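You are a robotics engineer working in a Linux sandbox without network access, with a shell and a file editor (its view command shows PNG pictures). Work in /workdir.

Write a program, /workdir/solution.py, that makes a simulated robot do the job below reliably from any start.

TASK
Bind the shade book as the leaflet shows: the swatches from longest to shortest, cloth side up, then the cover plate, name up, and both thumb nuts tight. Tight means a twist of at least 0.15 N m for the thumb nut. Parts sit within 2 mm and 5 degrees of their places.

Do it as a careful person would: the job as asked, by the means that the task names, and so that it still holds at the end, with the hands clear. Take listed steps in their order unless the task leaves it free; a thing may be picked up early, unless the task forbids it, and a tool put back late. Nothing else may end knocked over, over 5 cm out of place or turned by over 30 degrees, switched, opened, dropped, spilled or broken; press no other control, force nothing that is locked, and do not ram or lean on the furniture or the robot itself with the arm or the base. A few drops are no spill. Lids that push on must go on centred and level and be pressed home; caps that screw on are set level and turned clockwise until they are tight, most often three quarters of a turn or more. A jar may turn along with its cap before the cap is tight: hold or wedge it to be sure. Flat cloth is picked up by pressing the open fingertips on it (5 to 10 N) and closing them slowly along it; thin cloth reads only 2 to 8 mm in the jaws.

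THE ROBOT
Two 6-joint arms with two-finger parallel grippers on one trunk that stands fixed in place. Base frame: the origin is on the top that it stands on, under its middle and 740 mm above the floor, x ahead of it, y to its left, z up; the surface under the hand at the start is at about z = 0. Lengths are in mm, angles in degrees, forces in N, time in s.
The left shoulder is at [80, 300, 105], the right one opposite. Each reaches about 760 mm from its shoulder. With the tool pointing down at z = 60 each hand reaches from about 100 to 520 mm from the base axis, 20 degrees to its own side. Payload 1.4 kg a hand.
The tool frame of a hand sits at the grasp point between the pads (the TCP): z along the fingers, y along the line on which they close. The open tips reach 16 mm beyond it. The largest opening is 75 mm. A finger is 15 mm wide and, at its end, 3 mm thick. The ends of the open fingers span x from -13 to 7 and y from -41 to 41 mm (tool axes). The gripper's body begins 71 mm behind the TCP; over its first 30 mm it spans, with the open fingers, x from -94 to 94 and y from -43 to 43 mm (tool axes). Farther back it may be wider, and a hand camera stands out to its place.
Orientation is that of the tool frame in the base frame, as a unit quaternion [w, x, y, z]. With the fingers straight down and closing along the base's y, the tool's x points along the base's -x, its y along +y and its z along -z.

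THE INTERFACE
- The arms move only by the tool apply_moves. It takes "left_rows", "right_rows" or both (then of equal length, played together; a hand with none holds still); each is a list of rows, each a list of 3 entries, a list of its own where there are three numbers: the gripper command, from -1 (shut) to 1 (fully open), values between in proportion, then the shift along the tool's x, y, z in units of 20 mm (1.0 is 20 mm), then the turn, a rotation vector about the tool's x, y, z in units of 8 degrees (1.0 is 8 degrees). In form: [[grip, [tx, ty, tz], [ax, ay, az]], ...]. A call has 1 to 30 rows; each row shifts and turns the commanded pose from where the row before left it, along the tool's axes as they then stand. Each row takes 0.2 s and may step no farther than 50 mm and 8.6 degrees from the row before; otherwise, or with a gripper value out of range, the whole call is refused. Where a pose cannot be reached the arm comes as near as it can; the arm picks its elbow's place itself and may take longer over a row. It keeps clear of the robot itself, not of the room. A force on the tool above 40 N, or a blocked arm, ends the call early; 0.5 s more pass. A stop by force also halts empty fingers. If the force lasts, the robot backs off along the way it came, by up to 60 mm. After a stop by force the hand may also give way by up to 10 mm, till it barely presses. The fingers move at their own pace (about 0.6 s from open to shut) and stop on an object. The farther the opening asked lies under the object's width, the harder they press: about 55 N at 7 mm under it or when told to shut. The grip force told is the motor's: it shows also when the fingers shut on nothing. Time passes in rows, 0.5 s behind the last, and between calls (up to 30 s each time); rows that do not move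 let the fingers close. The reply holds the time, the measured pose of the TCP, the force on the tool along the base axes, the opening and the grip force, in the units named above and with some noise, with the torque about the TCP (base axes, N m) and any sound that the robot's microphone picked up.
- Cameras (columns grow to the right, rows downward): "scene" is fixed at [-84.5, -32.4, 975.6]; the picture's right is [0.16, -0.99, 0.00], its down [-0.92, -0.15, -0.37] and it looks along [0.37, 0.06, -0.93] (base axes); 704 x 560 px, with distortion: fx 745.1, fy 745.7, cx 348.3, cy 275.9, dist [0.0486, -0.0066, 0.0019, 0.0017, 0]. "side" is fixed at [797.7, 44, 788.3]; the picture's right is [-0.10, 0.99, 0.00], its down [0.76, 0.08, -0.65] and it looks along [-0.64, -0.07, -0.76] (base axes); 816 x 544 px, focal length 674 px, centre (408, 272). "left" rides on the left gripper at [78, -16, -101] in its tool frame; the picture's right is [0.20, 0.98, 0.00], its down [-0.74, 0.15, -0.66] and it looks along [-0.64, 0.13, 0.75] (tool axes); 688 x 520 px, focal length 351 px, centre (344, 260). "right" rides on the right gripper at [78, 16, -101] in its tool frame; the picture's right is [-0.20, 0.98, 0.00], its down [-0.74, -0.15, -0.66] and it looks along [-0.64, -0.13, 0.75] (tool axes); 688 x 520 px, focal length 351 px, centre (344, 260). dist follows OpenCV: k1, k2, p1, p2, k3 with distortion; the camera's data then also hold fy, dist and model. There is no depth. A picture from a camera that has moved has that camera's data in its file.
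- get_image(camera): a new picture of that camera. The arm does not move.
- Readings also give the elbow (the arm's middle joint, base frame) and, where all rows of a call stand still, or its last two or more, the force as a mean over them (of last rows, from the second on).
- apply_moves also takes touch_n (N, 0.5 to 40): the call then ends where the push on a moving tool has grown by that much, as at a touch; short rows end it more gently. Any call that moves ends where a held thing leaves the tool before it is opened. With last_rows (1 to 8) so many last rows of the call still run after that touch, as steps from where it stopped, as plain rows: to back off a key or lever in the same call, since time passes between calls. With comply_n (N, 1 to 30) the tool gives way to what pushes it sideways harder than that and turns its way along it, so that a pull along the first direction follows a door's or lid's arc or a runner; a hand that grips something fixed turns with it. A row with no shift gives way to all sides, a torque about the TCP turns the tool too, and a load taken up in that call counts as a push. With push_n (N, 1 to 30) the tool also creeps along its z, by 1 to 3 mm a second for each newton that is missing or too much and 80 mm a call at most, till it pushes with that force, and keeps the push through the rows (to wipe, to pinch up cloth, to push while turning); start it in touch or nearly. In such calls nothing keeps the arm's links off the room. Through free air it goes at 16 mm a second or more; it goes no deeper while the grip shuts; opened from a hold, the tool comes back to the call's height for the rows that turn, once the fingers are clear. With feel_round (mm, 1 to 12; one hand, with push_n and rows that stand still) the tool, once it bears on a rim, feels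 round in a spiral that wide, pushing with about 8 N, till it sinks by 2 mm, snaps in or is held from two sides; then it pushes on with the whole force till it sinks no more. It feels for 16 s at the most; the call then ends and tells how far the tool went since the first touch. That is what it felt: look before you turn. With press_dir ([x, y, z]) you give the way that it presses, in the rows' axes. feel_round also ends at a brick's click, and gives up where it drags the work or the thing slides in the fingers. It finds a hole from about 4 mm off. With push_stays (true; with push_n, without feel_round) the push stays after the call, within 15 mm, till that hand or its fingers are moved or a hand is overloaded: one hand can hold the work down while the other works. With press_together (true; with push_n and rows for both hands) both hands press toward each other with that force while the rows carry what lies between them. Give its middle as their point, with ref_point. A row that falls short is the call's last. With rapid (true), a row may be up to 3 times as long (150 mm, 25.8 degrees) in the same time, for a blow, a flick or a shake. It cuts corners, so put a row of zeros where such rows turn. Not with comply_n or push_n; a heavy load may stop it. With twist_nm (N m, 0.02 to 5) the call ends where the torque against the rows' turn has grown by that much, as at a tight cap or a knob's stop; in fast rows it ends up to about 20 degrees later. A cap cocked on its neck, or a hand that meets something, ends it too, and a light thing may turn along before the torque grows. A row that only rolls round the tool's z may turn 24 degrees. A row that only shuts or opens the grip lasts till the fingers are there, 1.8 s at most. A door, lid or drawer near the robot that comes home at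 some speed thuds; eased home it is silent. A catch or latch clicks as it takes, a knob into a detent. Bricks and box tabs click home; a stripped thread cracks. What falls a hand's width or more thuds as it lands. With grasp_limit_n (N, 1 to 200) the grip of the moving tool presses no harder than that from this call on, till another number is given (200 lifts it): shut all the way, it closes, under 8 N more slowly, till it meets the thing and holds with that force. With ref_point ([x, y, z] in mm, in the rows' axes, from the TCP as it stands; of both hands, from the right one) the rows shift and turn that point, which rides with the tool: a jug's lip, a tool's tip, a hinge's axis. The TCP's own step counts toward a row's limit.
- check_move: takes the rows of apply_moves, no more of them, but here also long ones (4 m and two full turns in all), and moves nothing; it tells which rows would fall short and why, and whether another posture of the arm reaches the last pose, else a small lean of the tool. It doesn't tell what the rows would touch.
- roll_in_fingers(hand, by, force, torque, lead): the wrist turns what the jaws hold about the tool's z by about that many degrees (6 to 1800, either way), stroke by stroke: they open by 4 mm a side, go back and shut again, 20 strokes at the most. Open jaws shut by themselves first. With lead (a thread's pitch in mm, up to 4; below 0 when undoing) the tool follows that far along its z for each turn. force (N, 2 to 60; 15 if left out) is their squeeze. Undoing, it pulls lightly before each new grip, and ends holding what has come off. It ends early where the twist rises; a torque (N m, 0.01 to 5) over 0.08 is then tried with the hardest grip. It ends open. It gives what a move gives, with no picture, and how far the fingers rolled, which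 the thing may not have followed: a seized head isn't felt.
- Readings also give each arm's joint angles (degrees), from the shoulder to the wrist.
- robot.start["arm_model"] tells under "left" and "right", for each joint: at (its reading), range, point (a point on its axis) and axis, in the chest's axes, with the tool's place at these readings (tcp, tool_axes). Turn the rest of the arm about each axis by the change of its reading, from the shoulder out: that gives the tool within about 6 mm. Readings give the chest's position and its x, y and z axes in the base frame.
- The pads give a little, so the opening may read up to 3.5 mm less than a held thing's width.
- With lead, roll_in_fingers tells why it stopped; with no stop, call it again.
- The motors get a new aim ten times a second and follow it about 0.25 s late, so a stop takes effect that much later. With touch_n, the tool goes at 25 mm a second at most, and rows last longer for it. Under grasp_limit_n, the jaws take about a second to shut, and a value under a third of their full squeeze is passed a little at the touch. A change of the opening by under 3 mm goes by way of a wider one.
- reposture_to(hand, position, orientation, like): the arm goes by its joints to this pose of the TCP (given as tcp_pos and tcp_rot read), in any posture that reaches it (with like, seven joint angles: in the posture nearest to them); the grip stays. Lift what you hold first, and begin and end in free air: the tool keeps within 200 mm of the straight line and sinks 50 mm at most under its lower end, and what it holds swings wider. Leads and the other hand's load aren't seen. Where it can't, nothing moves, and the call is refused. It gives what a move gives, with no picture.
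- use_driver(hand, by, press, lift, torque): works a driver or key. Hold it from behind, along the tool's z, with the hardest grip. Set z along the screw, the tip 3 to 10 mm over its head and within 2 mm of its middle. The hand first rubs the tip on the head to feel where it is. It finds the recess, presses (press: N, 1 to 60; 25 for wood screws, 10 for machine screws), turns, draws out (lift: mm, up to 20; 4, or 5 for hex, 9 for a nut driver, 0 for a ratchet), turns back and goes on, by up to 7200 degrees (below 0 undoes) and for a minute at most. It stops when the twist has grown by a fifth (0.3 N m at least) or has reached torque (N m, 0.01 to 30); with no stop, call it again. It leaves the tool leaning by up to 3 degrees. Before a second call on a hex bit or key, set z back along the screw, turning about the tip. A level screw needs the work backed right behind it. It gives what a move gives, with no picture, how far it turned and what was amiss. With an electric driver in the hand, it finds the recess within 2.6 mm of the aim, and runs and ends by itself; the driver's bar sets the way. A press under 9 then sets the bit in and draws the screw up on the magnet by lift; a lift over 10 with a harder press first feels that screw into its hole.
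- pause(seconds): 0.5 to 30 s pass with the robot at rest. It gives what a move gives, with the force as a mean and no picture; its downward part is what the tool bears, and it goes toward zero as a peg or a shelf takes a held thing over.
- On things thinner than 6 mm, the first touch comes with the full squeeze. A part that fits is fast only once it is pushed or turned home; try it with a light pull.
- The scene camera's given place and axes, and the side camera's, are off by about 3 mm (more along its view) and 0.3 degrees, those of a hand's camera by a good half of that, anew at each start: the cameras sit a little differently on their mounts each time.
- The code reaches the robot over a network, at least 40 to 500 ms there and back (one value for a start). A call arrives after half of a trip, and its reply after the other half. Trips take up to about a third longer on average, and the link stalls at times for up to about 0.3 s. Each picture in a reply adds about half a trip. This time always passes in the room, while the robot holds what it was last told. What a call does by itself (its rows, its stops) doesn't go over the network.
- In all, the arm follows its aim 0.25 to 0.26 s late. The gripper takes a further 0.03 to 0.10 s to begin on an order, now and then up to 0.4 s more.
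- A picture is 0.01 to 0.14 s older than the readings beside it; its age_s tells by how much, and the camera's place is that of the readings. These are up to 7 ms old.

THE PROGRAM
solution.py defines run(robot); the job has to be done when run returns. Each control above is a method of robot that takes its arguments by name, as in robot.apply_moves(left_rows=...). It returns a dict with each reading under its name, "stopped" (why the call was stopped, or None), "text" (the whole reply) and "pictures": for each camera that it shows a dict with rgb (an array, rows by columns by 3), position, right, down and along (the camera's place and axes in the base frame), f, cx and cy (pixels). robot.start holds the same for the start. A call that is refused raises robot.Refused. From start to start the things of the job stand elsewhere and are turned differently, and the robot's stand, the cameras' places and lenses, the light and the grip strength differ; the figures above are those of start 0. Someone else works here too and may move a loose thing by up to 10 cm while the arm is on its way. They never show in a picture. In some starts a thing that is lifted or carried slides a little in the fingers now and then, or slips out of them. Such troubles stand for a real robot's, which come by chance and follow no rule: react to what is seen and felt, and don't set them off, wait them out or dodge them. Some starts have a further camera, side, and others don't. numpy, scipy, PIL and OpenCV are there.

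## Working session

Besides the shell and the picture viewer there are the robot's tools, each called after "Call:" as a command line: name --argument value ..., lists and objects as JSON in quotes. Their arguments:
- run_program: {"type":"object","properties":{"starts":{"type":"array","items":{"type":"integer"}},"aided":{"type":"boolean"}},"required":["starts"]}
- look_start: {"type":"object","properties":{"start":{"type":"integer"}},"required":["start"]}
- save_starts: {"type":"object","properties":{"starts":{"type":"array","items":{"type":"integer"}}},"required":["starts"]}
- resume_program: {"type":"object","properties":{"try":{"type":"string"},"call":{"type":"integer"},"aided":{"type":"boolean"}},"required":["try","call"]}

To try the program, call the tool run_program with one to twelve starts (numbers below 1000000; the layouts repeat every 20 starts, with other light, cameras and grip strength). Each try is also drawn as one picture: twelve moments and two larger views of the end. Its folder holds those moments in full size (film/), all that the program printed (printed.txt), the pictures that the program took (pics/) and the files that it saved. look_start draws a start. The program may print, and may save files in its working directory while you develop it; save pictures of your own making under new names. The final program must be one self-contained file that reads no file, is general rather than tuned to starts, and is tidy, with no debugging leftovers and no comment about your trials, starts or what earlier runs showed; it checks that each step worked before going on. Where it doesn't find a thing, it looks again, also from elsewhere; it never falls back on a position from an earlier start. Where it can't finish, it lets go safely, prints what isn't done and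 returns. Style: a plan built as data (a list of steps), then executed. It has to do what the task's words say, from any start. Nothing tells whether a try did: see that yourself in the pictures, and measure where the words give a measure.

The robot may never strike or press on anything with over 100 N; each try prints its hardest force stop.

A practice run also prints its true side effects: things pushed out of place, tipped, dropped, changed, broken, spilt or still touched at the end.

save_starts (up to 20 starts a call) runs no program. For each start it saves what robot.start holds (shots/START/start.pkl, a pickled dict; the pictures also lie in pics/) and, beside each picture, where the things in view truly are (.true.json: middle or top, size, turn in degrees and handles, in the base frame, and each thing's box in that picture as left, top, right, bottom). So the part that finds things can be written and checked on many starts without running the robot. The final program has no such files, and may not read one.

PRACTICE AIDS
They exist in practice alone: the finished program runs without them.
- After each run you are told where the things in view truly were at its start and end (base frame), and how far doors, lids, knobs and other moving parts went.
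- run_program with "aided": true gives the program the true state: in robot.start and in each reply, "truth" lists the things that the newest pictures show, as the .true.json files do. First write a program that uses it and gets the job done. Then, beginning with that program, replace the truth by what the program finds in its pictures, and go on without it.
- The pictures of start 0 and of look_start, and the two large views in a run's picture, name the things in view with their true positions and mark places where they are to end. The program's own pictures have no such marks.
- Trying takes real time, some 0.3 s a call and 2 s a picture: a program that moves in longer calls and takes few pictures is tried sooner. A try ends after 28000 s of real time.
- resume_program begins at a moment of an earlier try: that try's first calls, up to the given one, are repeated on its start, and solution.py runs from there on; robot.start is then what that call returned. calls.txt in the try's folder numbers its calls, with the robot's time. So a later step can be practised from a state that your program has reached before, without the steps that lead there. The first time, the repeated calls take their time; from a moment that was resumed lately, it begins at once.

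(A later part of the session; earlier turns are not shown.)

```bash
cd /workdir; grep -v "CHECK " runs/017_start60/out.txt | awk '/bind., .cover/{f=1} f' | grep -v -E "stroke|book|sweeps" | cut -c1-185 | head -90
```

```text
[184|p45|343s] CHECKPOINT 184 ('bind', 'cover')
[186|p46|349s] nut spot [ 135.79 -218.65   20.  ] 444.67
[186|p46|349s] nut spot [ 285.88 -316.86    9.  ] 294.43
[189|p47|358s]   look r  [ 161.7 -192.9   78.4] d [ 2.   1.4 -1.6] [ 0.1 -0.3 -0.1] sd [0.25 0.42 0.48] boa80/84
[189|p47|358s] nut 1.02 [ 135.49 -218.08   20.02] 0.05 30.66
[396|p47|358s] grasp 98.44 right [ 130.84 -213.37   32.93] lean 15.0 heading 15.0 bank -24.0 pinch [ 0.5  0.  14.5] 42.0 own 18.91366041023332 free 0.2735858688429573 hover [ -0.  -0. -
[398|p48|445s]   look r  [ 118.7 -205.9   59.9] d [-0.5  0.4 -1.4] [ 0.2  0.2 -0.1] sd [0.31 0.58 0.29] boa107/143
[398|p48|445s] nut 0.94 [ 136.06 -218.56   19.66] 0.16 0.08
[400|p48|450s] closing [-2.32  2.08  0.58]
[403|p49|452s]   look r  [ 129.6 -215.2   47.2] d [-0.5  0.2 -0.5] [0.  0.1 0. ] sd [0.33 0.51 0.3 ] boa82/93 held 0.53 [-2.2 -1.1 15.2] -7.8 gap 23.9
[405|p50|459s]   look r  [213.  -69.7  57.7] d [1.1 0.5 0.3] [ 0.  -0.1 -0.2] sd [0.1  0.27 0.26] boa85/105 blu20/21 held 0.55 [-2.6 -1.1 15.9] 1.5 gap 23.9
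[406|p50|461s] set down [213.16 -71.22  20.24] 9.76
[409|p51|465s]   look r  [210.8 -73.4  69.3] d [-0.1  0.2 -0.3] [ 0.  -0.1  0.1] sd [0.11 0.24 0.25] boa104/118 yel12/12
[409|p51|465s] nut 0.86 [206.9  -72.3   20.01] 0.02 155.22
[410|p51|465s] grasp 1.81 right [204.82 -75.91  29.76] lean 15.0 heading 60.0 bank 0.0 pinch [-1.5  0.  10.5] 42.0 own 71.73531708918864 free 3.139204985168984 hover [  0.   0. -32.]
[412|p52|473s]   look r  [199.5 -85.4  59.1] d [-0.2 -1.  -0.8] [-0.1 -0.1  0. ] sd [0.08 0.35 0.2 ] boa135/187 bla7/11 yel23/23 pin23/23 tea17/18
[412|p52|473s] nut 0.95 [207.16 -71.5   19.92] 0.07 -83.11
[413|p52|475s] closing [-2.03 -0.07 -1.39]
[416|p53|478s]   look r  [203.4 -78.6  41.5] d [-0.2 -0.6 -0.8] [-0.  0. -0.] sd [0.06 0.35 0.15] boa137/222 blu17/18 yel8/9 pin11/11 held 0.96 [-3.6 -0.1  9.1] 14.5 gap 22.4
[417|p53|480s] STOP apply_moves stopped in row 9 (right hand): the held thing left the tool; the commanded pose is now the measured one
[417|p53|480s] TROUBLE fasten ('far',) stopped in row 9 (right hand): the held thing left the tool; the commanded pose is now the measured one
[418|p53|485s] resync right [ 0.18  0.83 -1.1   0.65  0.24  1.64]
[419|p53|486s] CHECKPOINT 419 clear
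[420|p54|486s] nut spot [203.8  -74.26  20.  ] 399.01
[420|p54|486s] nut spot [ 285.88 -316.86    9.  ] 294.43
[423|p55|495s]   look r  [194.9 -91.1  89.5] d [ 0.9 -1.2  0.1] [-0.2  0.   0.1] sd [0.14 0.16 0.21] boa165/251 pos31/46 bla18/23 yel23/23 pin23/23 tea21/23 cov22/22 gre17/17
[423|p55|495s] nut 0.98 [203.38 -73.88  19.93] 0.01 32.56
[424|p55|495s] grasp 1.75 right [201.29 -77.49  29.68] lean 15.0 heading 60.0 bank 0.0 pinch [-1.5  0.  10.5] 42.0 own 69.25092782404181 free 3.0604160411163015 hover [  0.   0. -32.]
[426|p56|500s]   look r  [196.2 -87.2  58.3] d [ 0.3 -0.6 -0.5] [-0.1 -0.1 -0.1] sd [0.08 0.18 0.19] boa135/187 bla7/12 yel22/23 pin23/23 tea17/18
[426|p56|500s] nut 0.94 [203.19 -73.45  19.95] 0.08 -88.31
[427|p56|503s] closing [-0.55  0.72 -2.02]
[430|p57|506s]   look r  [200.8 -79.3  40.9] d [-0.4 -0.8 -0.3] [-0. -0.  0.] sd [0.07 0.18 0.16] boa148/222 blu16/16 pin11/11 held 0.97 [-2.1 -0.1  8.5] 14.7 gap 22.3
[432|p58|512s]   look r  [389.6  24.9  85.7] d [-0.1 -0.7  0.1] [-0.1 -0.   0.1] sd [0.15 0.16 0.18] boa104/171 pos31/46 cov22/22 held 0.86 [-2.2 -0.1  8.5] 14.7 gap 22.3
[432|p58|512s] hover [-0.13  2.72 -0.  ] 13.04 [-0.42  0.66 44.86]
[435|p59|515s]   look r  [389.1  28.2  85.9] d [-0. -0.  0.] [ 0. -0.  0.] sd [0.14 0.13 0.16] boa104/171 pos27/46 cov23/23 held 0.89 [-2.2 -0.1  8.5] 14.7 gap 22.3
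[435|p59|515s] hover [ 0.47 -0.73  0.  ] 13.2 [ 0.66  0.62 44.78]
[438|p59|521s] in [-0.37  0.42 -0.32] [ 0.13  2.24 44.8 ]
[439|p59|525s] in [ 0.83  0.03 -4.57] [-0.1   2.47 44.77]
[441|p59|528s] started [0.14 0.72 3.78]
[446|p60|540s]   look r  [392.7  24.   95.7] d [ 1.  -1.8  0.7] [ 0.1 -0.4  0.1] sd [0.13 0.2  0.15] boa107/145 pos21/37 bla15/19 yel20/21 pin21/21 tea21/21 cov20/29 gre8/10
[446|p60|540s] on post 0.86 [-0.1  -0.16  5.22] 0.08
[521|p60|767s] resync right [ 0.53 -0.1   1.11  0.31  1.91  4.31]
[526|p60|777s] STOP apply_moves stopped in row 8 (right hand): the torque grew by the amount asked; the commanded pose is now the measured one
[530|p60|784s] STOP apply_moves stopped in row 5 (right hand): the torque grew by the amount asked; the commanded pose is now the measured one
[533|p61|787s]   look r  [391.   27.4  99.9] d [ 1.2  0.4 -0.5] [ 0.3 -0.1  0.2] sd [0.14 0.15 0.13] boa163/252 pos20/23 yel18/19 pin21/21 tea20/22 cov9/31
[533|p61|787s] on post 0.78 [-0.22  0.01 -1.07] 0.04
[533|p61|787s] CHECKPOINT 533 ('fasten', 'far')
[535|p62|793s] nut spot [ 285.87 -316.91    9.  ] 296.77
[537|p63|799s]   look r  [ 267.1 -315.8   77.3] d [0.5 0.1 0.6] [ 0.2 -0.  -0.1] sd [0.71 0.21 0.58] boa76/79
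[537|p63|799s] nut 0.67 [ 283.8  -315.2    12.37] 89.87 -93.62
[538|p63|799s] grasp 126.84 right [ 283.45 -320.78   21.38] lean -40.0 heading -93.62 bank 0.0 pinch [-1.5  0.  10.5] 42.0 own 115.89460460515548 free 5.753160928571549 hover [  0.   0.
[541|p64|809s]   look r  [ 280.9 -340.8   45. ] d [ 2.  -0.7 -0.1] [-0.  -0.3  0. ] sd [0.44 0.17 0.44] boa73/75
[541|p64|809s] nut 0.73 [ 285.31 -315.72   12.77] 90.57 -94.31
[542|p64|812s] closing [ 1.7   2.43 -1.02]
[544|p64|815s] TROUBLE fasten ('near',) the nut slipped from the fingers
[545|p64|816s] STOP apply_moves stopped in row 1 (right hand): the held thing left the tool; the commanded pose is now the measured one
[545|p64|816s] TROUBLE clearing stopped in row 1 (right hand): the held thing left the tool; the commanded pose is now the measured one
[545|p64|816s] CHECKPOINT 545 clear
[546|p64|821s] resync right [ 0.37 -1.13 -1.27 -0.84  0.99 -1.36]
[548|p65|822s] nut spot [ 283.7  -313.88    9.  ] 300.75
[550|p66|827s]   look r  [ 264.5 -311.7   76.8] d [0.1 0.6 0.1] [0.1 0.  0. ] sd [0.73 0.2  0.58] boa79/84
[550|p66|827s] nut 0.82 [ 282.45 -312.66   12.39] 90.59 -95.58
[551|p66|827s] grasp 128.29 right [ 281.91 -318.23   21.4 ] lean -40.0 heading -95.58 bank 0.0 pinch [-1.5  0.  10.5] 42.0 own 110.73721714308496 free 3.23405730794731 hover [  0.   0. 
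[554|p67|838s]   look r  [ 279.3 -338.    45.4] d [ 1.1  0.3 -0.3] [-0.  -0.2  0.2] sd [0.45 0.17 0.44] boa74/76
[554|p67|838s] nut 0.82 [ 282.83 -313.03   12.32] 90.02 -95.86
[555|p67|841s] closing [-0.81  1.99 -0.97]
[558|p68|843s]   look r  [ 282.1 -316.6   34.4] d [0.2 1.2 0. ] [ 0.  -0.1 -0. ] sd [0.36 0.11 0.36] boa75/81 held 0.82 [-1.5  0.2 11.2] 54.1 gap 22.4
[561|p69|854s]   look r  [202.7 -92.6  46.5] d [-0.6  0.2 -1.1] [-0.4  0.1 -0.1] sd [0.28 0.49 0.12] boa110/243 pos10/33 red10/10 bla17/23 yel16/23 pin16/23 tea11/23 cov6/23 gre15/17 he
[563|p69|857s] set down [213.26 -92.76  20.59] 5.89
[566|p70|861s]   look r  [204.1 -93.6  60.3] d [-0.5 -0.2 -0.8] [ 0.   0.1 -0.1] sd [0.32 0.18 0.13] boa191/319 pos10/29 red6/10 bla17/23 yel20/23 pin21/23 tea17/23 cov16/18 gre13/17
[566|p70|861s] nut 0.77 [216.15 -93.69  19.88] 0.04 -57.05
[568|p70|861s] grasp 2.27 right [214.07 -97.3   29.63] lean 15.0 heading 60.0 bank 0.0 pinch [-1.5  0.  10.5] 42.0 own 65.93439116675906 free 3.0078247874297084 hover [  0.   0. -32.]
[570|p71|870s]   look r  [ 210.2 -105.1   61.3] d [-0.1 -1.5  0.4] [ 0.1 -0.1 -0.1] sd [0.09 0.17 0.19] boa156/214 pos8/11 blu4/17 yel7/10 pin19/23 tea21/23
[570|p71|870s] nut 0.96 [214.36 -93.74  19.95] 0.1 -113.13
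[571|p71|872s] closing [ 1.06  0.72 -1.91]
[574|p72|875s]   look r  [213.3 -97.1  41.6] d [-0.6 -1.2 -0.4] [-0.1 -0.  -0. ] sd [0.06 0.16 0.14] boa147/214 blu11/22 pin5/9 held 0.96 [-0.9 -0.1  8.4] 14.8 gap 22.6
[576|p73|881s]   look r  [340.6  27.7  84. ] d [ 1.4  0.1 -0.9] [-0.1  0.1  0. ] sd [0.1  0.14 0.22] boa74/114 pos19/23 yel5/9 pin17/19 tea22/23 held 0.86 [-1.  -0.1  8.3] 14.9 gap 22.6
[576|p73|881s] hover [-2.08  0.4   0.  ] 11.17 [-0.38  0.83 49.6 ]
[580|p74|885s]   look r  [338.1  28.2  84.2] d [-0.3  0.2  0.1] [-0.   0.   0.1] sd [0.09 0.15 0.19] boa78/124 pos9/19 yel5/9 pin21/21 tea18/23 held 0.88 [-1.  -0.   8.3] 15.0 gap 22.6
[580|p74|885s] hover [ 0.5  -0.16  0.  ] 11.29 [ 0.38  1.64 49.45]
[582|p75|889s]   look r  [340.7  27.9  85.9] d [ 1.3 -0.4 -0.5] [-0.   0.1  0. ] sd [0.09 0.14 0.21] boa84/132 pos20/23 pin18/18 tea23/23 held 0.8 [-1.  -0.1  8.4] 15.2 gap 22.6
[582|p75|889s] hover [-2.38  0.03  0.  ] 13.13 [ 0.67 -1.43 49.35]
[589|p76|897s]   look r  [337.5  28.5  86.2] d [-0.9  0.4  0.1] [-0.   0.1  0.1] sd [0.09 0.15 0.2 ] boa84/143 pos12/23 pin20/20 tea19/23 held 0.81 [-1.  -0.1  8.4] 15.3 gap 22.6
[589|p76|897s] hover [ 0.97 -0.73  0.  ] 13.4 [ 1.73 -0.45 49.11]
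[591|p77|898s]   look r  [337.7  28.4  86.3] d [-0.1  0.2  0. ] [0. 0. 0.] sd [0.1  0.16 0.19] boa84/142 pos14/23 pin19/19 tea18/23 held 0.81 [-1.  -0.1  8.4] 15.4 gap 22.6
[591|p77|898s] hover [ 0.7  -0.56  0.  ] 13.46 [ 1.55 -0.44 49.15]
[594|p77|904s] in [ 0.18 -0.29 -4.82] [ 0.11  1.75 49.05]
[596|p77|907s] started [-0.42 -0.02  3.75]
[600|p77|919s] resync right [ 0.1  -0.55  0.87 -0.47 -0.04 -0.07]
[603|p78|923s]   look r  [341.8  23.5  92.7] d [ 2.6 -1.  -0.7] [ 0.2 -0.1 -0. ] sd [0.15 0.16 0.1 ] boa83/153 pos0/16 blu21/21 red14/21 bla13/21 yel21/21 pin17/17 tea12/16 cov7/20 gre1
```

```bash
cd /workdir; ls; ls src dev; wc -l src/*.py; cat dev/build.sh; cat dev/ed.py
```

```text
dev
pics
runs
shots
solution.py
src
start0
summ.py
dev:
build.sh
cam.py
e1.py
e10.py
e2.py
e3.py
e4.py
e5.py
e6.py
e7.py
e8.py
e9.py
ed.py
kin.py
lg.py
mc1.txt
mot.py
mv.py
off.py
pnp.pkl
r1.py
resume.txt
st.py
t1.py
t10.py
t11.py
t12.py
t13.py
t2.py
t3.py
t4.py
t5.py
t6.py
t7.py
t8.py
t9.py
u1.py
u2.py
u3.py
u4.py
u5.py
u6.py
u7.py
v1.py
v2.py
v3.py
v3a.txt
v3b.txt
view.py
vis.py
w1.py
w2.pkl
w2.py
w3.py
w4.py
w5.py
w6.py
w7.py
w8.py

src:
dbg.py
old
p1_geometry.py
p2_vision.py
p3_arm.py
p4_job.py
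p5_plates.py
p6_nuts.py
p7_plan.py
   65 src/dbg.py
  171 src/p1_geometry.py
  476 src/p2_vision.py
  312 src/p3_arm.py
  258 src/p4_job.py
  168 src/p5_plates.py
  313 src/p6_nuts.py
   63 src/p7_plan.py
 1826 total
#!/bin/bash
cd /workdir/src; cat p[0-9]_*.py $1 dbg.py > ../solution.py; python3 -c "import ast;ast.parse(open('../solution.py').read())"
def sub(f,a,b,n=1):
    s=open(f).read(); assert s.count(a)>=1,(f,a); assert n!=1 or s.count(a)==1,(f,a,s.count(a)); open(f,'w').write(s.replace(a,b))
def between(f,a,b,new):
    s=open(f).read(); assert s.count(a)==1,(f,a,s.count(a)); i=s.index(a); j=s.index(b,i) if b else len(s); open(f,'w').write(s[:i]+new+s[j:])
```

```bash
cd /workdir/src; cat p1_geometry.py p3_arm.py
```

```text
"""Binds the shade book: seven swatches and the cover go on the two posts, then both nuts are screwed tight.

The parts are known by their shapes and colours. The scene camera finds them; the hand cameras, fitted to the
parts' edges, tell where the hands truly are. Lengths are in mm, angles in degrees unless they are joint vectors.
"""
import contextlib
import functools
import heapq
import itertools

import cv2
import numpy as np
from scipy.linalg import block_diag
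from scipy.spatial.transform import Rotation

# The plates in binding order, with their lengths. A plate's frame lies on its top face, midway between
# the holes, with x toward the head end; the back's frame lies likewise between the posts. A nut's frame
# lies in the middle of its head, with z away from the collar. The board's frame lies in the middle of its top.
LENGTH = {'blue': 238, 'red': 216, 'green': 194, 'black': 172, 'yellow': 150, 'pink': 128, 'teal': 106, 'cover': 84}
THICKNESS = {name: 4.0 if name == 'cover' else 3.0 for name in LENGTH}
HEAD, HALF_WIDTH, HOLE_X, HOLE_RADIUS = 42.0, 28.0, 26.0, 2.85
BOARD_TOP, RISER_HEIGHT, BACK_THICKNESS, POST_HEIGHT = 11.0, 9.0, 12.0, 34.0
NUT_RADIUS, NUT_TOP, NUT_BOTTOM, COLLAR_RADIUS, BORE_RADIUS = 12.35, 5.0, 9.0, 6.9, 2.75
# The board's fittings: a cradle for the back, and a pair of risers for each plate.
CRADLE = 74.0
RISERS = {'blue': (-3, -190), 'red': (8, 280), 'green': (19, 100), 'black': (65, 190), 'yellow': (76, -100),
          'pink': (-84, -100), 'teal': (-93, 190), 'cover': (84, -280)}
FINGER_END = 14.7
UP = np.array([0.0, 0.0, 1.0])


class Trouble(Exception):
    """A step did not work out; it may be tried again."""


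class Stopped(Trouble):
    """The robot ended a move early."""


def rot(v):
    return cv2.Rodrigues(np.asarray(v, float))[0]


def rotvec(R):
    return Rotation.from_matrix(R).as_rotvec()


def unit(v):
    return np.asarray(v, float) / (np.linalg.norm(v) + 1e-12)


def angle(a, b):
    return float(np.degrees(np.arccos(np.clip(unit(a) @ unit(b), -1, 1))))


def pose(R=np.eye(3), t=(0, 0, 0)):
    T = np.eye(4)
    T[:3, :3], T[:3, 3] = R, t
    return T


def inv(T):
    return pose(T[:3, :3].T, -T[:3, :3].T @ T[:3, 3])


def carry(T, X):
    return np.asarray(X, float) @ T[:3, :3].T + T[:3, 3]


def level(x, y, z, yaw=0.0):
    return pose(rot(UP * np.radians(yaw)), (x, y, z))


def raised(T, dz):
    return pose(t=UP * dz) @ T


def moved(T, step, pivot):
    """T shifted by step[:3] and turned by the rotation vector step[3:] about the pivot."""
    R = rot(step[3:])
    return pose(R, pivot + step[:3] - R @ pivot) @ T


def motion(A, B, pivot):
    """The step that moves A to B."""
    M = B @ inv(A)
    return np.r_[carry(M, pivot) - pivot, rotvec(M[:3, :3])]


def spread(sigmas, axes=np.eye(3)):
    """The covariance of a small motion, from how far it may go along the axes and turn about them."""
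    both = np.kron(np.eye(2), axes)
    return both @ np.diag(np.r_[sigmas[:3], np.radians(sigmas[3:])] ** 2) @ both.T


def backed(T, distance):
    return T @ pose(t=-UP * distance)


def outside(over):
    """The distance from a box, given how far the points lie beyond its faces; below zero inside."""
    return np.linalg.norm(np.maximum(over, 0), axis=-1) + np.minimum(over.max(-1), 0)


def yaw_of(T):
    return float(np.degrees(np.arctan2(T[1, 0], T[0, 0])))


def tilt_of(T):
    return angle(T[:3, 2], UP)


def bearing_of(v):
    return float(np.degrees(np.arctan2(v[1], v[0])))


def heading_of(tool):
    return float(np.degrees(np.arctan2(-tool[0, 1], tool[1, 1])))


def hand_axes(heading, lean):
    """Fingers down with the camera behind them; lean swings the fingertips forward about the closing line."""
    return rot(UP * np.radians(heading)) @ rot([0, -np.radians(lean), 0]) @ np.diag([-1.0, 1.0, -1.0])


class Chain:
    """An arm's kinematics, from the model that the robot gives."""
    JOINTS = [0, 1, 3, 4, 5, 6]

    def __init__(self, model, chest):
        self.at = np.radians(model['at'])[self.JOINTS]
        self.limits = np.radians(model['range'])[self.JOINTS] + np.radians([3, -3])
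        self.limits[2, 0] = np.radians(30)
        self.points = np.array(model['point'])[self.JOINTS] + chest
        self.axes = np.array([unit(a) for a in np.array(model['axis'])[self.JOINTS]])
        self.tool = pose(Rotation.from_matrix(np.array(model['tool_axes']).T).as_matrix(), np.add(model['tcp'], chest))
        self.foot = self.points[0, :2]

    def forward(self, q):
        """The tool's pose, its Jacobian and the joints' places."""
        R, t, axes, points = np.eye(3), np.zeros(3), np.empty((6, 3)), np.empty((6, 3))
        for i in range(6):
            axes[i], points[i] = R @ self.axes[i], R @ self.points[i] + t
            R = R @ rot(self.axes[i] * (q[i] - self.at[i]))
            t = points[i] - R @ self.points[i]
        T = pose(R, t) @ self.tool
        return T, np.vstack([np.cross(axes, T[:3, 3] - points).T, axes.T]), points

    def solve(self, T, near=None, leaning=False):
        """The joint angles for a tool pose, or None where it is out of reach; if need be and allowed, the tool leans."""
        if near is None:
            wrist = carry(T, [-45, 0, -165])[:2] - self.foot
            bearing = np.arctan2(wrist[1], wrist[0])
            roll = (np.radians(heading_of(T)) - bearing + np.pi) % (2 * np.pi) - np.pi
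            near = np.array([bearing * self.axes[0, 2], 0.2, 1.7, 1.0, np.pi / 2, roll * np.sign(self.axes[5, 2])])
        q, weight = np.clip(near, *self.limits.T), np.array([1, 1, 1, 200, 200, 200.0])
        for _ in range(25):
            now, J, _ = self.forward(q)
            error = np.r_[T[:3, 3] - now[:3, 3], rotvec(T[:3, :3] @ now[:3, :3].T)] * weight
            if np.linalg.norm(error) < 0.03:
                return q
            J = J * weight[:, None]
            step = np.linalg.solve(J.T @ J + 16 * np.eye(6), J.T @ error)
            q = np.clip(q + step * min(1, 0.5 / np.abs(step).max()), *self.limits.T)
        if leaning:
            about = unit(np.cross([*(T[:2, 3] - self.foot), 0], UP))
            for lean in np.radians(np.arange(1.5, 16, 1.5)):
                q = self.solve(pose(rot(about * lean) @ T[:3, :3], T[:3, 3]), near)
                if q is not None:
                    return q
        return None


# ---------------------------------------------------------------- moving

FRICTION = np.radians([0.45, 1.4, 0.9, 0.95, 0.9, 0.75])  # how far each joint trails its command
OPEN = 75.0
SELF_ROOM = 18.0  # what the hand keeps from the robot itself where it can
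SHOULDER = np.eye(6)[1]


class Drift:
    """What an arm's readings miss, learnt from pictures by a Kalman filter.

    The state: the joints' offsets, the sag of shoulder and elbow, the place of the world's frame,
    and last a rest that fades as the arm moves on.
    """
    REST = spread((0.9, 0.9, 0.9, 0.2, 0.2, 0.2))
    PRIOR = block_diag(np.diag(np.radians([0.7, 1.2, 1.2, 2, 1.5, 1.5, 0.06, 0.08]) ** 2), spread((7, 7, 2, 0.3, 0.3, 0.3)), REST)

    def __init__(self, chain):
        self.chain, self.state, self.covariance, self.seen_at = chain, np.zeros(20), self.PRIOR.copy(), np.zeros(6)
        self.state[6:8] = np.radians(0.12)

    def kept(self, q):
        return 0.9 * np.exp(-np.abs(q - self.seen_at).max() / np.radians(8))

    def design(self, q, kept=1.0):
        T, J, points = self.chain.forward(q)
        elbow, wrist = (points[2:4, :2] - points[1, :2]) @ unit(points[3, :2] - self.chain.foot) / 100
        world = np.eye(6)
        world[:3, 3:] = np.cross(np.eye(3), T[:3, 3] - [300, 0, 0]).T
        return np.c_[J, J[:, 1] * (1.25 * elbow + 1.9 * wrist - 7), J[:, 2] * (1.9 * (wrist - elbow) - 4.5), world, kept * np.eye(6)]

    def error(self, q):
        return self.design(q, self.kept(q)) @ self.state

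    def arrive(self, q):
        """Moves the filter to these joint angles; gives the covariance of the tool's pose there."""
        fade = np.r_[np.ones(14), np.full(6, self.kept(q))]
        self.state, self.covariance, self.seen_at = self.state * fade, self.covariance * np.outer(fade, fade), q
        self.covariance[14:, 14:] += (1 - fade[-1] ** 2) * self.REST
        return self.design(q) @ self.covariance @ self.design(q).T

    def learn(self, step, covariance):
        H = self.design(self.seen_at)
        before = H @ self.covariance @ H.T
        gain = self.covariance @ H.T @ np.linalg.inv(before)
        self.state = self.state + gain @ step
        self.covariance = self.covariance - gain @ (before - covariance) @ gain.T


class Arm:
    """One arm, commanded joint by joint. Poses are true ones: the readings with their drift put right."""

    def __init__(self, robot, side, start):
        self.robot, self.side, self.sign = robot, side, 1 if side == 'left' else -1
        self.chain = Chain(start['arm_model'][side], np.array(start['chest position']))
        self.drift = Drift(self.chain)
        self.read(start)
        self.command, self.opening = self.joints, self.gap
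        self.nominal_camera = inv(self.reading) @ View(start['pictures'][side]).T
        self.camera, self.calibrated = self.nominal_camera, False
        self.kick = np.radians([0.8, 2.0, 1.3, 1.0, 1.0, 0.9])
        self.load, self.hold = None, np.eye(4)
        self.parked = self.located = False

    def read(self, reply):
        w, x, y, z = reply[self.side + '_tcp_rot']
        self.reading = pose(Rotation.from_quat([x, y, z, w]).as_matrix(), reply[self.side + '_tcp_pos'])
        self.joints = np.radians(reply[self.side + '_joint angles'])[Chain.JOINTS]
        self.gap = float(reply[self.side + '_finger_gap'])
        self.torque = np.array(reply[self.side + '_ft_torque'])
        self.place = {key: list(reply[f'{self.side}_{name}']) for key, name in
                      (('position', 'tcp_pos'), ('orientation', 'tcp_rot'), ('like', 'joint angles'))}

    def tool(self):
        return moved(self.reading, self.drift.error(self.joints), self.reading[:3, 3])

    def held(self):
        return self.tool() @ self.hold

    def spans(self, thing):
        """Whether the fingers stand as far apart as this thing is wide."""
        return thing.width - 5 < self.gap < thing.width + 3

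    def solve(self, T, near=None, leaning=False):
        q = self.chain.solve(raised(T, -3), near, True) if near is None else near
        for _ in range(2):
            if q is not None:
                q = self.chain.solve(moved(T, -self.drift.error(q), T[:3, 3]), q, leaning)
        return q

    def joints_for(self, T, near=None):
        q = self.solve(T, near, True)
        if q is None:
            raise Trouble(f'the {self.side} hand cannot reach {np.round(T[:3, 3])}')
        return q

    def suits(self, T, opening, need):
        """Whether the arm reaches T with its elbow well bent and this much room from the robot itself."""
        q = self.solve(T) if np.linalg.norm(T[:2, 3] - self.chain.foot) < 620 else None
        return q is not None and q[2] > np.radians(42) and self.self_room(q, opening) > need

    def self_room(self, q, opening=None, shifts=np.zeros((1, 3))):
        """How far the hand, shifted by each of the shifts, is from the robot's own foot, shoulder, upper arm and trunk."""
        T, _, points = self.chain.forward(q)
        half = (opening or (self.gap if self.load else self.opening)) / 2
        balls = np.array([(74, -17 * self.sign, -116, 46)] + [(x, side * y, z, radius) for side in (-1, 1) for x, y, z, radius in (
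            (-2, half, 0, 35), (-9, half + 6, -58, 47), (-36, half + 11, 9, 17), (-66, half + 26, -31, 18),
            (4, 46, -94, 22), (-62, 18, -91, 59))])
        X, turret, upper = carry(T, balls[:, :3]) + shifts[:, None], rot(UP * q[0]), unit(points[2] - points[1])
        boxes = ((X - points[0] * [1, 1, 0], (12, 85, 48)), ((X - points[1]) @ turret + [22, 0, 14], (33, 18, 25)), (X, (35, 35, 900)),
                 ((X - points[1]) @ np.c_[np.cross(turret[:, 1], upper), turret[:, 1], upper] - UP * 130, (21, 2, 143)))
        return (outside(np.array([np.abs(Y) - size for Y, size in boxes])) - balls[:, 3]).min((0, 2)).squeeze()

    def rows(self, path, split=True):
        rows, now = [], self.chain.forward(self.command)[0]
        grip = float(np.clip(self.opening / OPEN * 2 - 1, -1, 1))
        for q in path:
            goal = self.chain.forward(q)[0]
            shift, turn = goal[:3, 3] - now[:3, 3], rotvec(now[:3, :3].T @ goal[:3, :3])
            n = int(max(np.linalg.norm(shift) / 45, np.degrees(np.linalg.norm(turn)) / 8.3) * split) + 1
            for i in range(n):
                axes = now[:3, :3] @ rot(turn * i / n)
                rows.append([grip, (axes.T @ shift / n / 20).tolist(), (np.degrees(turn) / n / 8).tolist()])
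            now = goal
        return rows

    def reaches(self, path):
        """Asks the robot whether it can follow the path."""
        picks = np.unique(np.linspace(0, len(path) - 1, 30).round().astype(int))
        return 'short' not in self.robot.check_move(**{self.side + '_rows': self.rows([path[i] for i in picks], False)})['text']

    def play(self, path, slack=2 * FRICTION + np.radians(2.5), **options):
        """Commands the joint vectors one after the other, a row each unless the step is too long.

        Where the joints end more than the slack off, the arm has fallen short: its command then starts afresh.
        """
        rows, self.parked = self.rows(path), False
        for i in range(0, len(rows), 30):
            reply = self.robot.apply_moves(**{self.side + '_rows': rows[i:i + 30]}, **options)
            self.read(reply)
            if reply['stopped']:
                self.command = self.joints
                raise Stopped(reply['stopped'])
        self.command = path[-1].copy()
        if (np.abs(self.joints - self.command) > slack).any():
            note('resync', self.side, np.degrees(self.command - self.joints))
            with contextlib.suppress(self.robot.Refused):
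                self.read(self.robot.reposture_to(hand=self.side, **self.place))
            self.command = self.joints
        if self.load and not self.spans(self.load):
            raise Trouble(f'the {self.load.name} slipped from the fingers')

    def set_opening(self, opening, **options):
        self.opening = opening
        self.play([self.command], **options)

    def straight(self, T, step):
        """The joint vectors along the straight line to T."""
        q = self.joints
        A, B = self.chain.forward(q)[0], self.chain.forward(self.joints_for(T, q))[0]
        shift, turn = B[:3, 3] - A[:3, 3], rotvec(B[:3, :3] @ A[:3, :3].T)
        n, path = int(max(np.linalg.norm(shift) / step, np.degrees(np.linalg.norm(turn)) / 6)) + 1, []
        for k in np.arange(1, n + 1) / n:
            q = self.chain.solve(moved(A, np.r_[shift, turn] * k, A[:3, 3]), q, True)
            if q is None:
                raise Trouble(f'the {self.side} hand has no straight way to {np.round(T[:3, 3])}')
            path.append(q)
        return path

    def glide(self, T, step=8.0):
        """Moves in a straight line, each joint's command leading by its friction."""
        path = self.straight(T, step)
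        lead = FRICTION * np.clip((path[-1] - self.joints) / np.radians(0.6), -1, 1)
        self.play([q + lead for q in path] + [path[-1] + lead])

    def settle(self, T, way=None):
        """Moves to T and shakes the joints, ever less, into the middle of their friction bands."""
        way = way or self.straight(T, 20)
        q = way[-1]
        shake = [q + FRICTION * a for a in (-2.0, 1.8, -1.6, 1.4, -1.2, 1.0, -0.8, 0.6)]
        shake = [np.clip(s, *(self.chain.limits + np.radians([-2, 2])).T) for s in shake] + [q]
        for path in (way + shake, shake):
            self.play(path, 0.6 * FRICTION + np.radians(0.25))
            if (self.command == q).all():
                return

    def kept_clear(self, T, near, need):
        """The joint angles for the reading T, moved outward as far as the hand needs to keep clear of the robot."""
        outward, best = unit([*(T[:2, 3] - self.chain.foot), 0]), (-np.inf, None)
        for out in range(0, 130, 5):
            near = self.chain.solve(pose(t=outward * out) @ T, near, True)
            if near is None or best[0] > need:
                break
            best = max(best, (self.self_room(near), near), key=lambda b: b[0])
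        if best[1] is None:
            raise Trouble(f'the {self.side} hand has no way past {np.round(T[:3, 3])}')
        return best[1]

    def column(self, q, rise):
        """The joint vectors from q upward."""
        T, way, own = self.chain.forward(q)[0], [q], self.self_room(q)
        for dz in np.linspace(0, rise, int(max(0.0, rise) / 18 + 1.9))[1:]:
            way.append(self.kept_clear(raised(T, dz), way[-1], min(SELF_ROOM, own - 6 + 0.3 * dz)))
        return way

    def way_to(self, T, height):
        """Up to the height, across by the joints without sinking, and down to T."""
        way, down = self.column(self.joints, height - self.tool()[2, 3]), self.column(self.joints_for(T), height - T[2, 3])
        a, b = way[-1], down[-1]
        A, B = (self.chain.forward(q)[0] for q in (a, b))
        n = int(max(np.linalg.norm(B[:3, 3] - A[:3, 3]) / 35, np.degrees(np.abs(b - a).max()) / 7)) + 2
        for k in (1 - np.cos(np.arange(1, n) * np.pi / n)) / 2:
            q = a + (b - a) * k
            between = self.chain.forward(q)[0]
            between[2, 3] = A[2, 3] + (B[2, 3] - A[2, 3]) * k
            way.append(self.kept_clear(between, q, min(SELF_ROOM, self.self_room(a) + 100 * k, self.self_room(b) + 100 * (1 - k)) - 1))
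        return way[1:] + down[::-1]

    def travel(self, T, height):
        self.settle(T, self.way_to(T, height))

    def let_go(self, rise):
        self.load = None
        self.set_opening(min(OPEN, self.gap + 20))
        self.glide(raised(self.tool(), rise), 12)

    def park(self, bearing=30.0, radius=300.0):
        spot = self.chain.foot + radius * np.array([np.cos(np.radians(bearing)), self.sign * np.sin(np.radians(bearing))])
        self.play(self.way_to(pose(hand_axes(self.sign * bearing, 10), (*spot, 140)), 105), FRICTION + np.radians(0.6))
        self.parked = bearing

    def nudge(self, change):
        """Steps joints by a fraction of a degree with one short pulse, whose strength adapts."""
        before, active = self.joints, np.abs(change) > np.radians(0.06)
        way = np.sign(change) * active
        self.play([before, before + way * (self.kick + 1.2 * np.abs(change)), before + change * active])
        gone = (self.joints - before) * way
        self.kick += active * np.clip(0.6 * (np.abs(change) - gone), -np.radians(0.25), np.radians(0.15))
        self.kick += active * (gone < np.radians(0.05)) * np.radians(0.1)
        self.kick = np.clip(self.kick, 0.8 * FRICTION, 3.5 * FRICTION)

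    def lower(self, depth):
        """Sinks by the shoulder alone, so that the other joints stay stuck where they are."""
        q = self.joints
        change = -depth / self.chain.forward(q)[1][2, 1]
        n = int(abs(depth) / 3) + 1
        self.play([q + SHOULDER * (np.sign(change) * FRICTION[1] + change * k / n) for k in range(1, n + 1)])

    def descend(self, T):
        """Glides down to T, puts right what it missed sideways, and presses on if it is still too high."""
        self.glide(T, 6)
        miss = (T - self.tool())[:3, 3] * [1, 1, 0]
        if np.linalg.norm(miss) > 2.5:
            self.glide(pose(t=0.3 * miss) @ T, 2)
        self.sink_to(T[2, 3])

    def sink_to(self, z):
        """Presses on with the shoulder until the tool is down at this height."""
        for attempt in range(3):
            left = self.tool()[2, 3] - z
            if left < 1:
                return
            if attempt == 0:
                self.lower(left)
            else:
                self.play([self.command - SHOULDER * min(left, 5) / self.chain.forward(self.joints)[1][2, 1]])

    def lowered(self, depth):
        """The rigid motion that `lower` makes."""
        _, J, _ = self.chain.forward(self.joints)
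        return moved(np.eye(4), J[:, 1] * -depth / J[2, 1], self.tool()[:3, 3])

    def miss(self, goal, span):
        """How far the load will be from the goal once it is lowered to it: x, y, and the turn as a length."""
        T = self.lowered(self.held()[2, 3] - goal[2, 3]) @ self.held()
        return np.r_[goal[:2, 3] - T[:2, 3], np.radians((yaw_of(goal) - yaw_of(T) + 180) % 360 - 180) * span]

    def trim(self, goal, span):
        """Brings the load over the goal by small steps of the wrist; tells whether it got there."""
        for attempt in range(7):
            error = self.miss(goal, span)
            if np.hypot(*error[:2]) + abs(error[2]) < 0.4 + 0.06 * attempt:
                return True
            T, J, _ = self.chain.forward(self.joints)
            lever = (T @ self.hold)[:3, 3] - T[:3, 3]
            J = np.vstack([(J[:3] + np.cross(J[3:].T, lever).T)[:2], J[5] * (span or 100)])[:, 3:]
            self.nudge(np.r_[0, 0, 0, np.linalg.solve(J.T @ J + 100 * np.eye(3), J.T @ error)])
        return False

    def scrub(self, width):
        """Circles the wrist while the shoulder keeps pressing, so that a hole slips over the post that it rests on."""
        middle = self.command
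        turns = np.arange(16) * np.pi / 4
        reach = FRICTION[3:] + np.array([width, width, 0.6 * width]) / 165
        self.play([middle + np.r_[0, 0, 0, reach * [np.cos(a), np.sin(a), np.cos(1.5 * a)]] for a in turns] + [middle])

    def swivel(self, point, pinch, lean, start, end, opening, **options):
        """Sets the opening, then turns the hand from one heading to another about the upright through the point.

        The pinch stays on the point. The joints take up their friction first, so that the turn itself is a clean one.
        """
        q, path = self.joints, []
        for heading in np.linspace(start, end, int(abs(end - start) / 7.5) + 2):
            R = hand_axes(heading, lean)
            q = self.joints_for(pose(R, point - R @ pinch), q)
            path.append(q)
        lead = FRICTION * np.clip(np.gradient(path, axis=0) / np.radians(0.15), -1, 1)
        self.opening, path = opening, list(path + lead)
        self.play([self.command, path[0]])
        self.play(path[1:] + path[-1:] * 3, **options)
```

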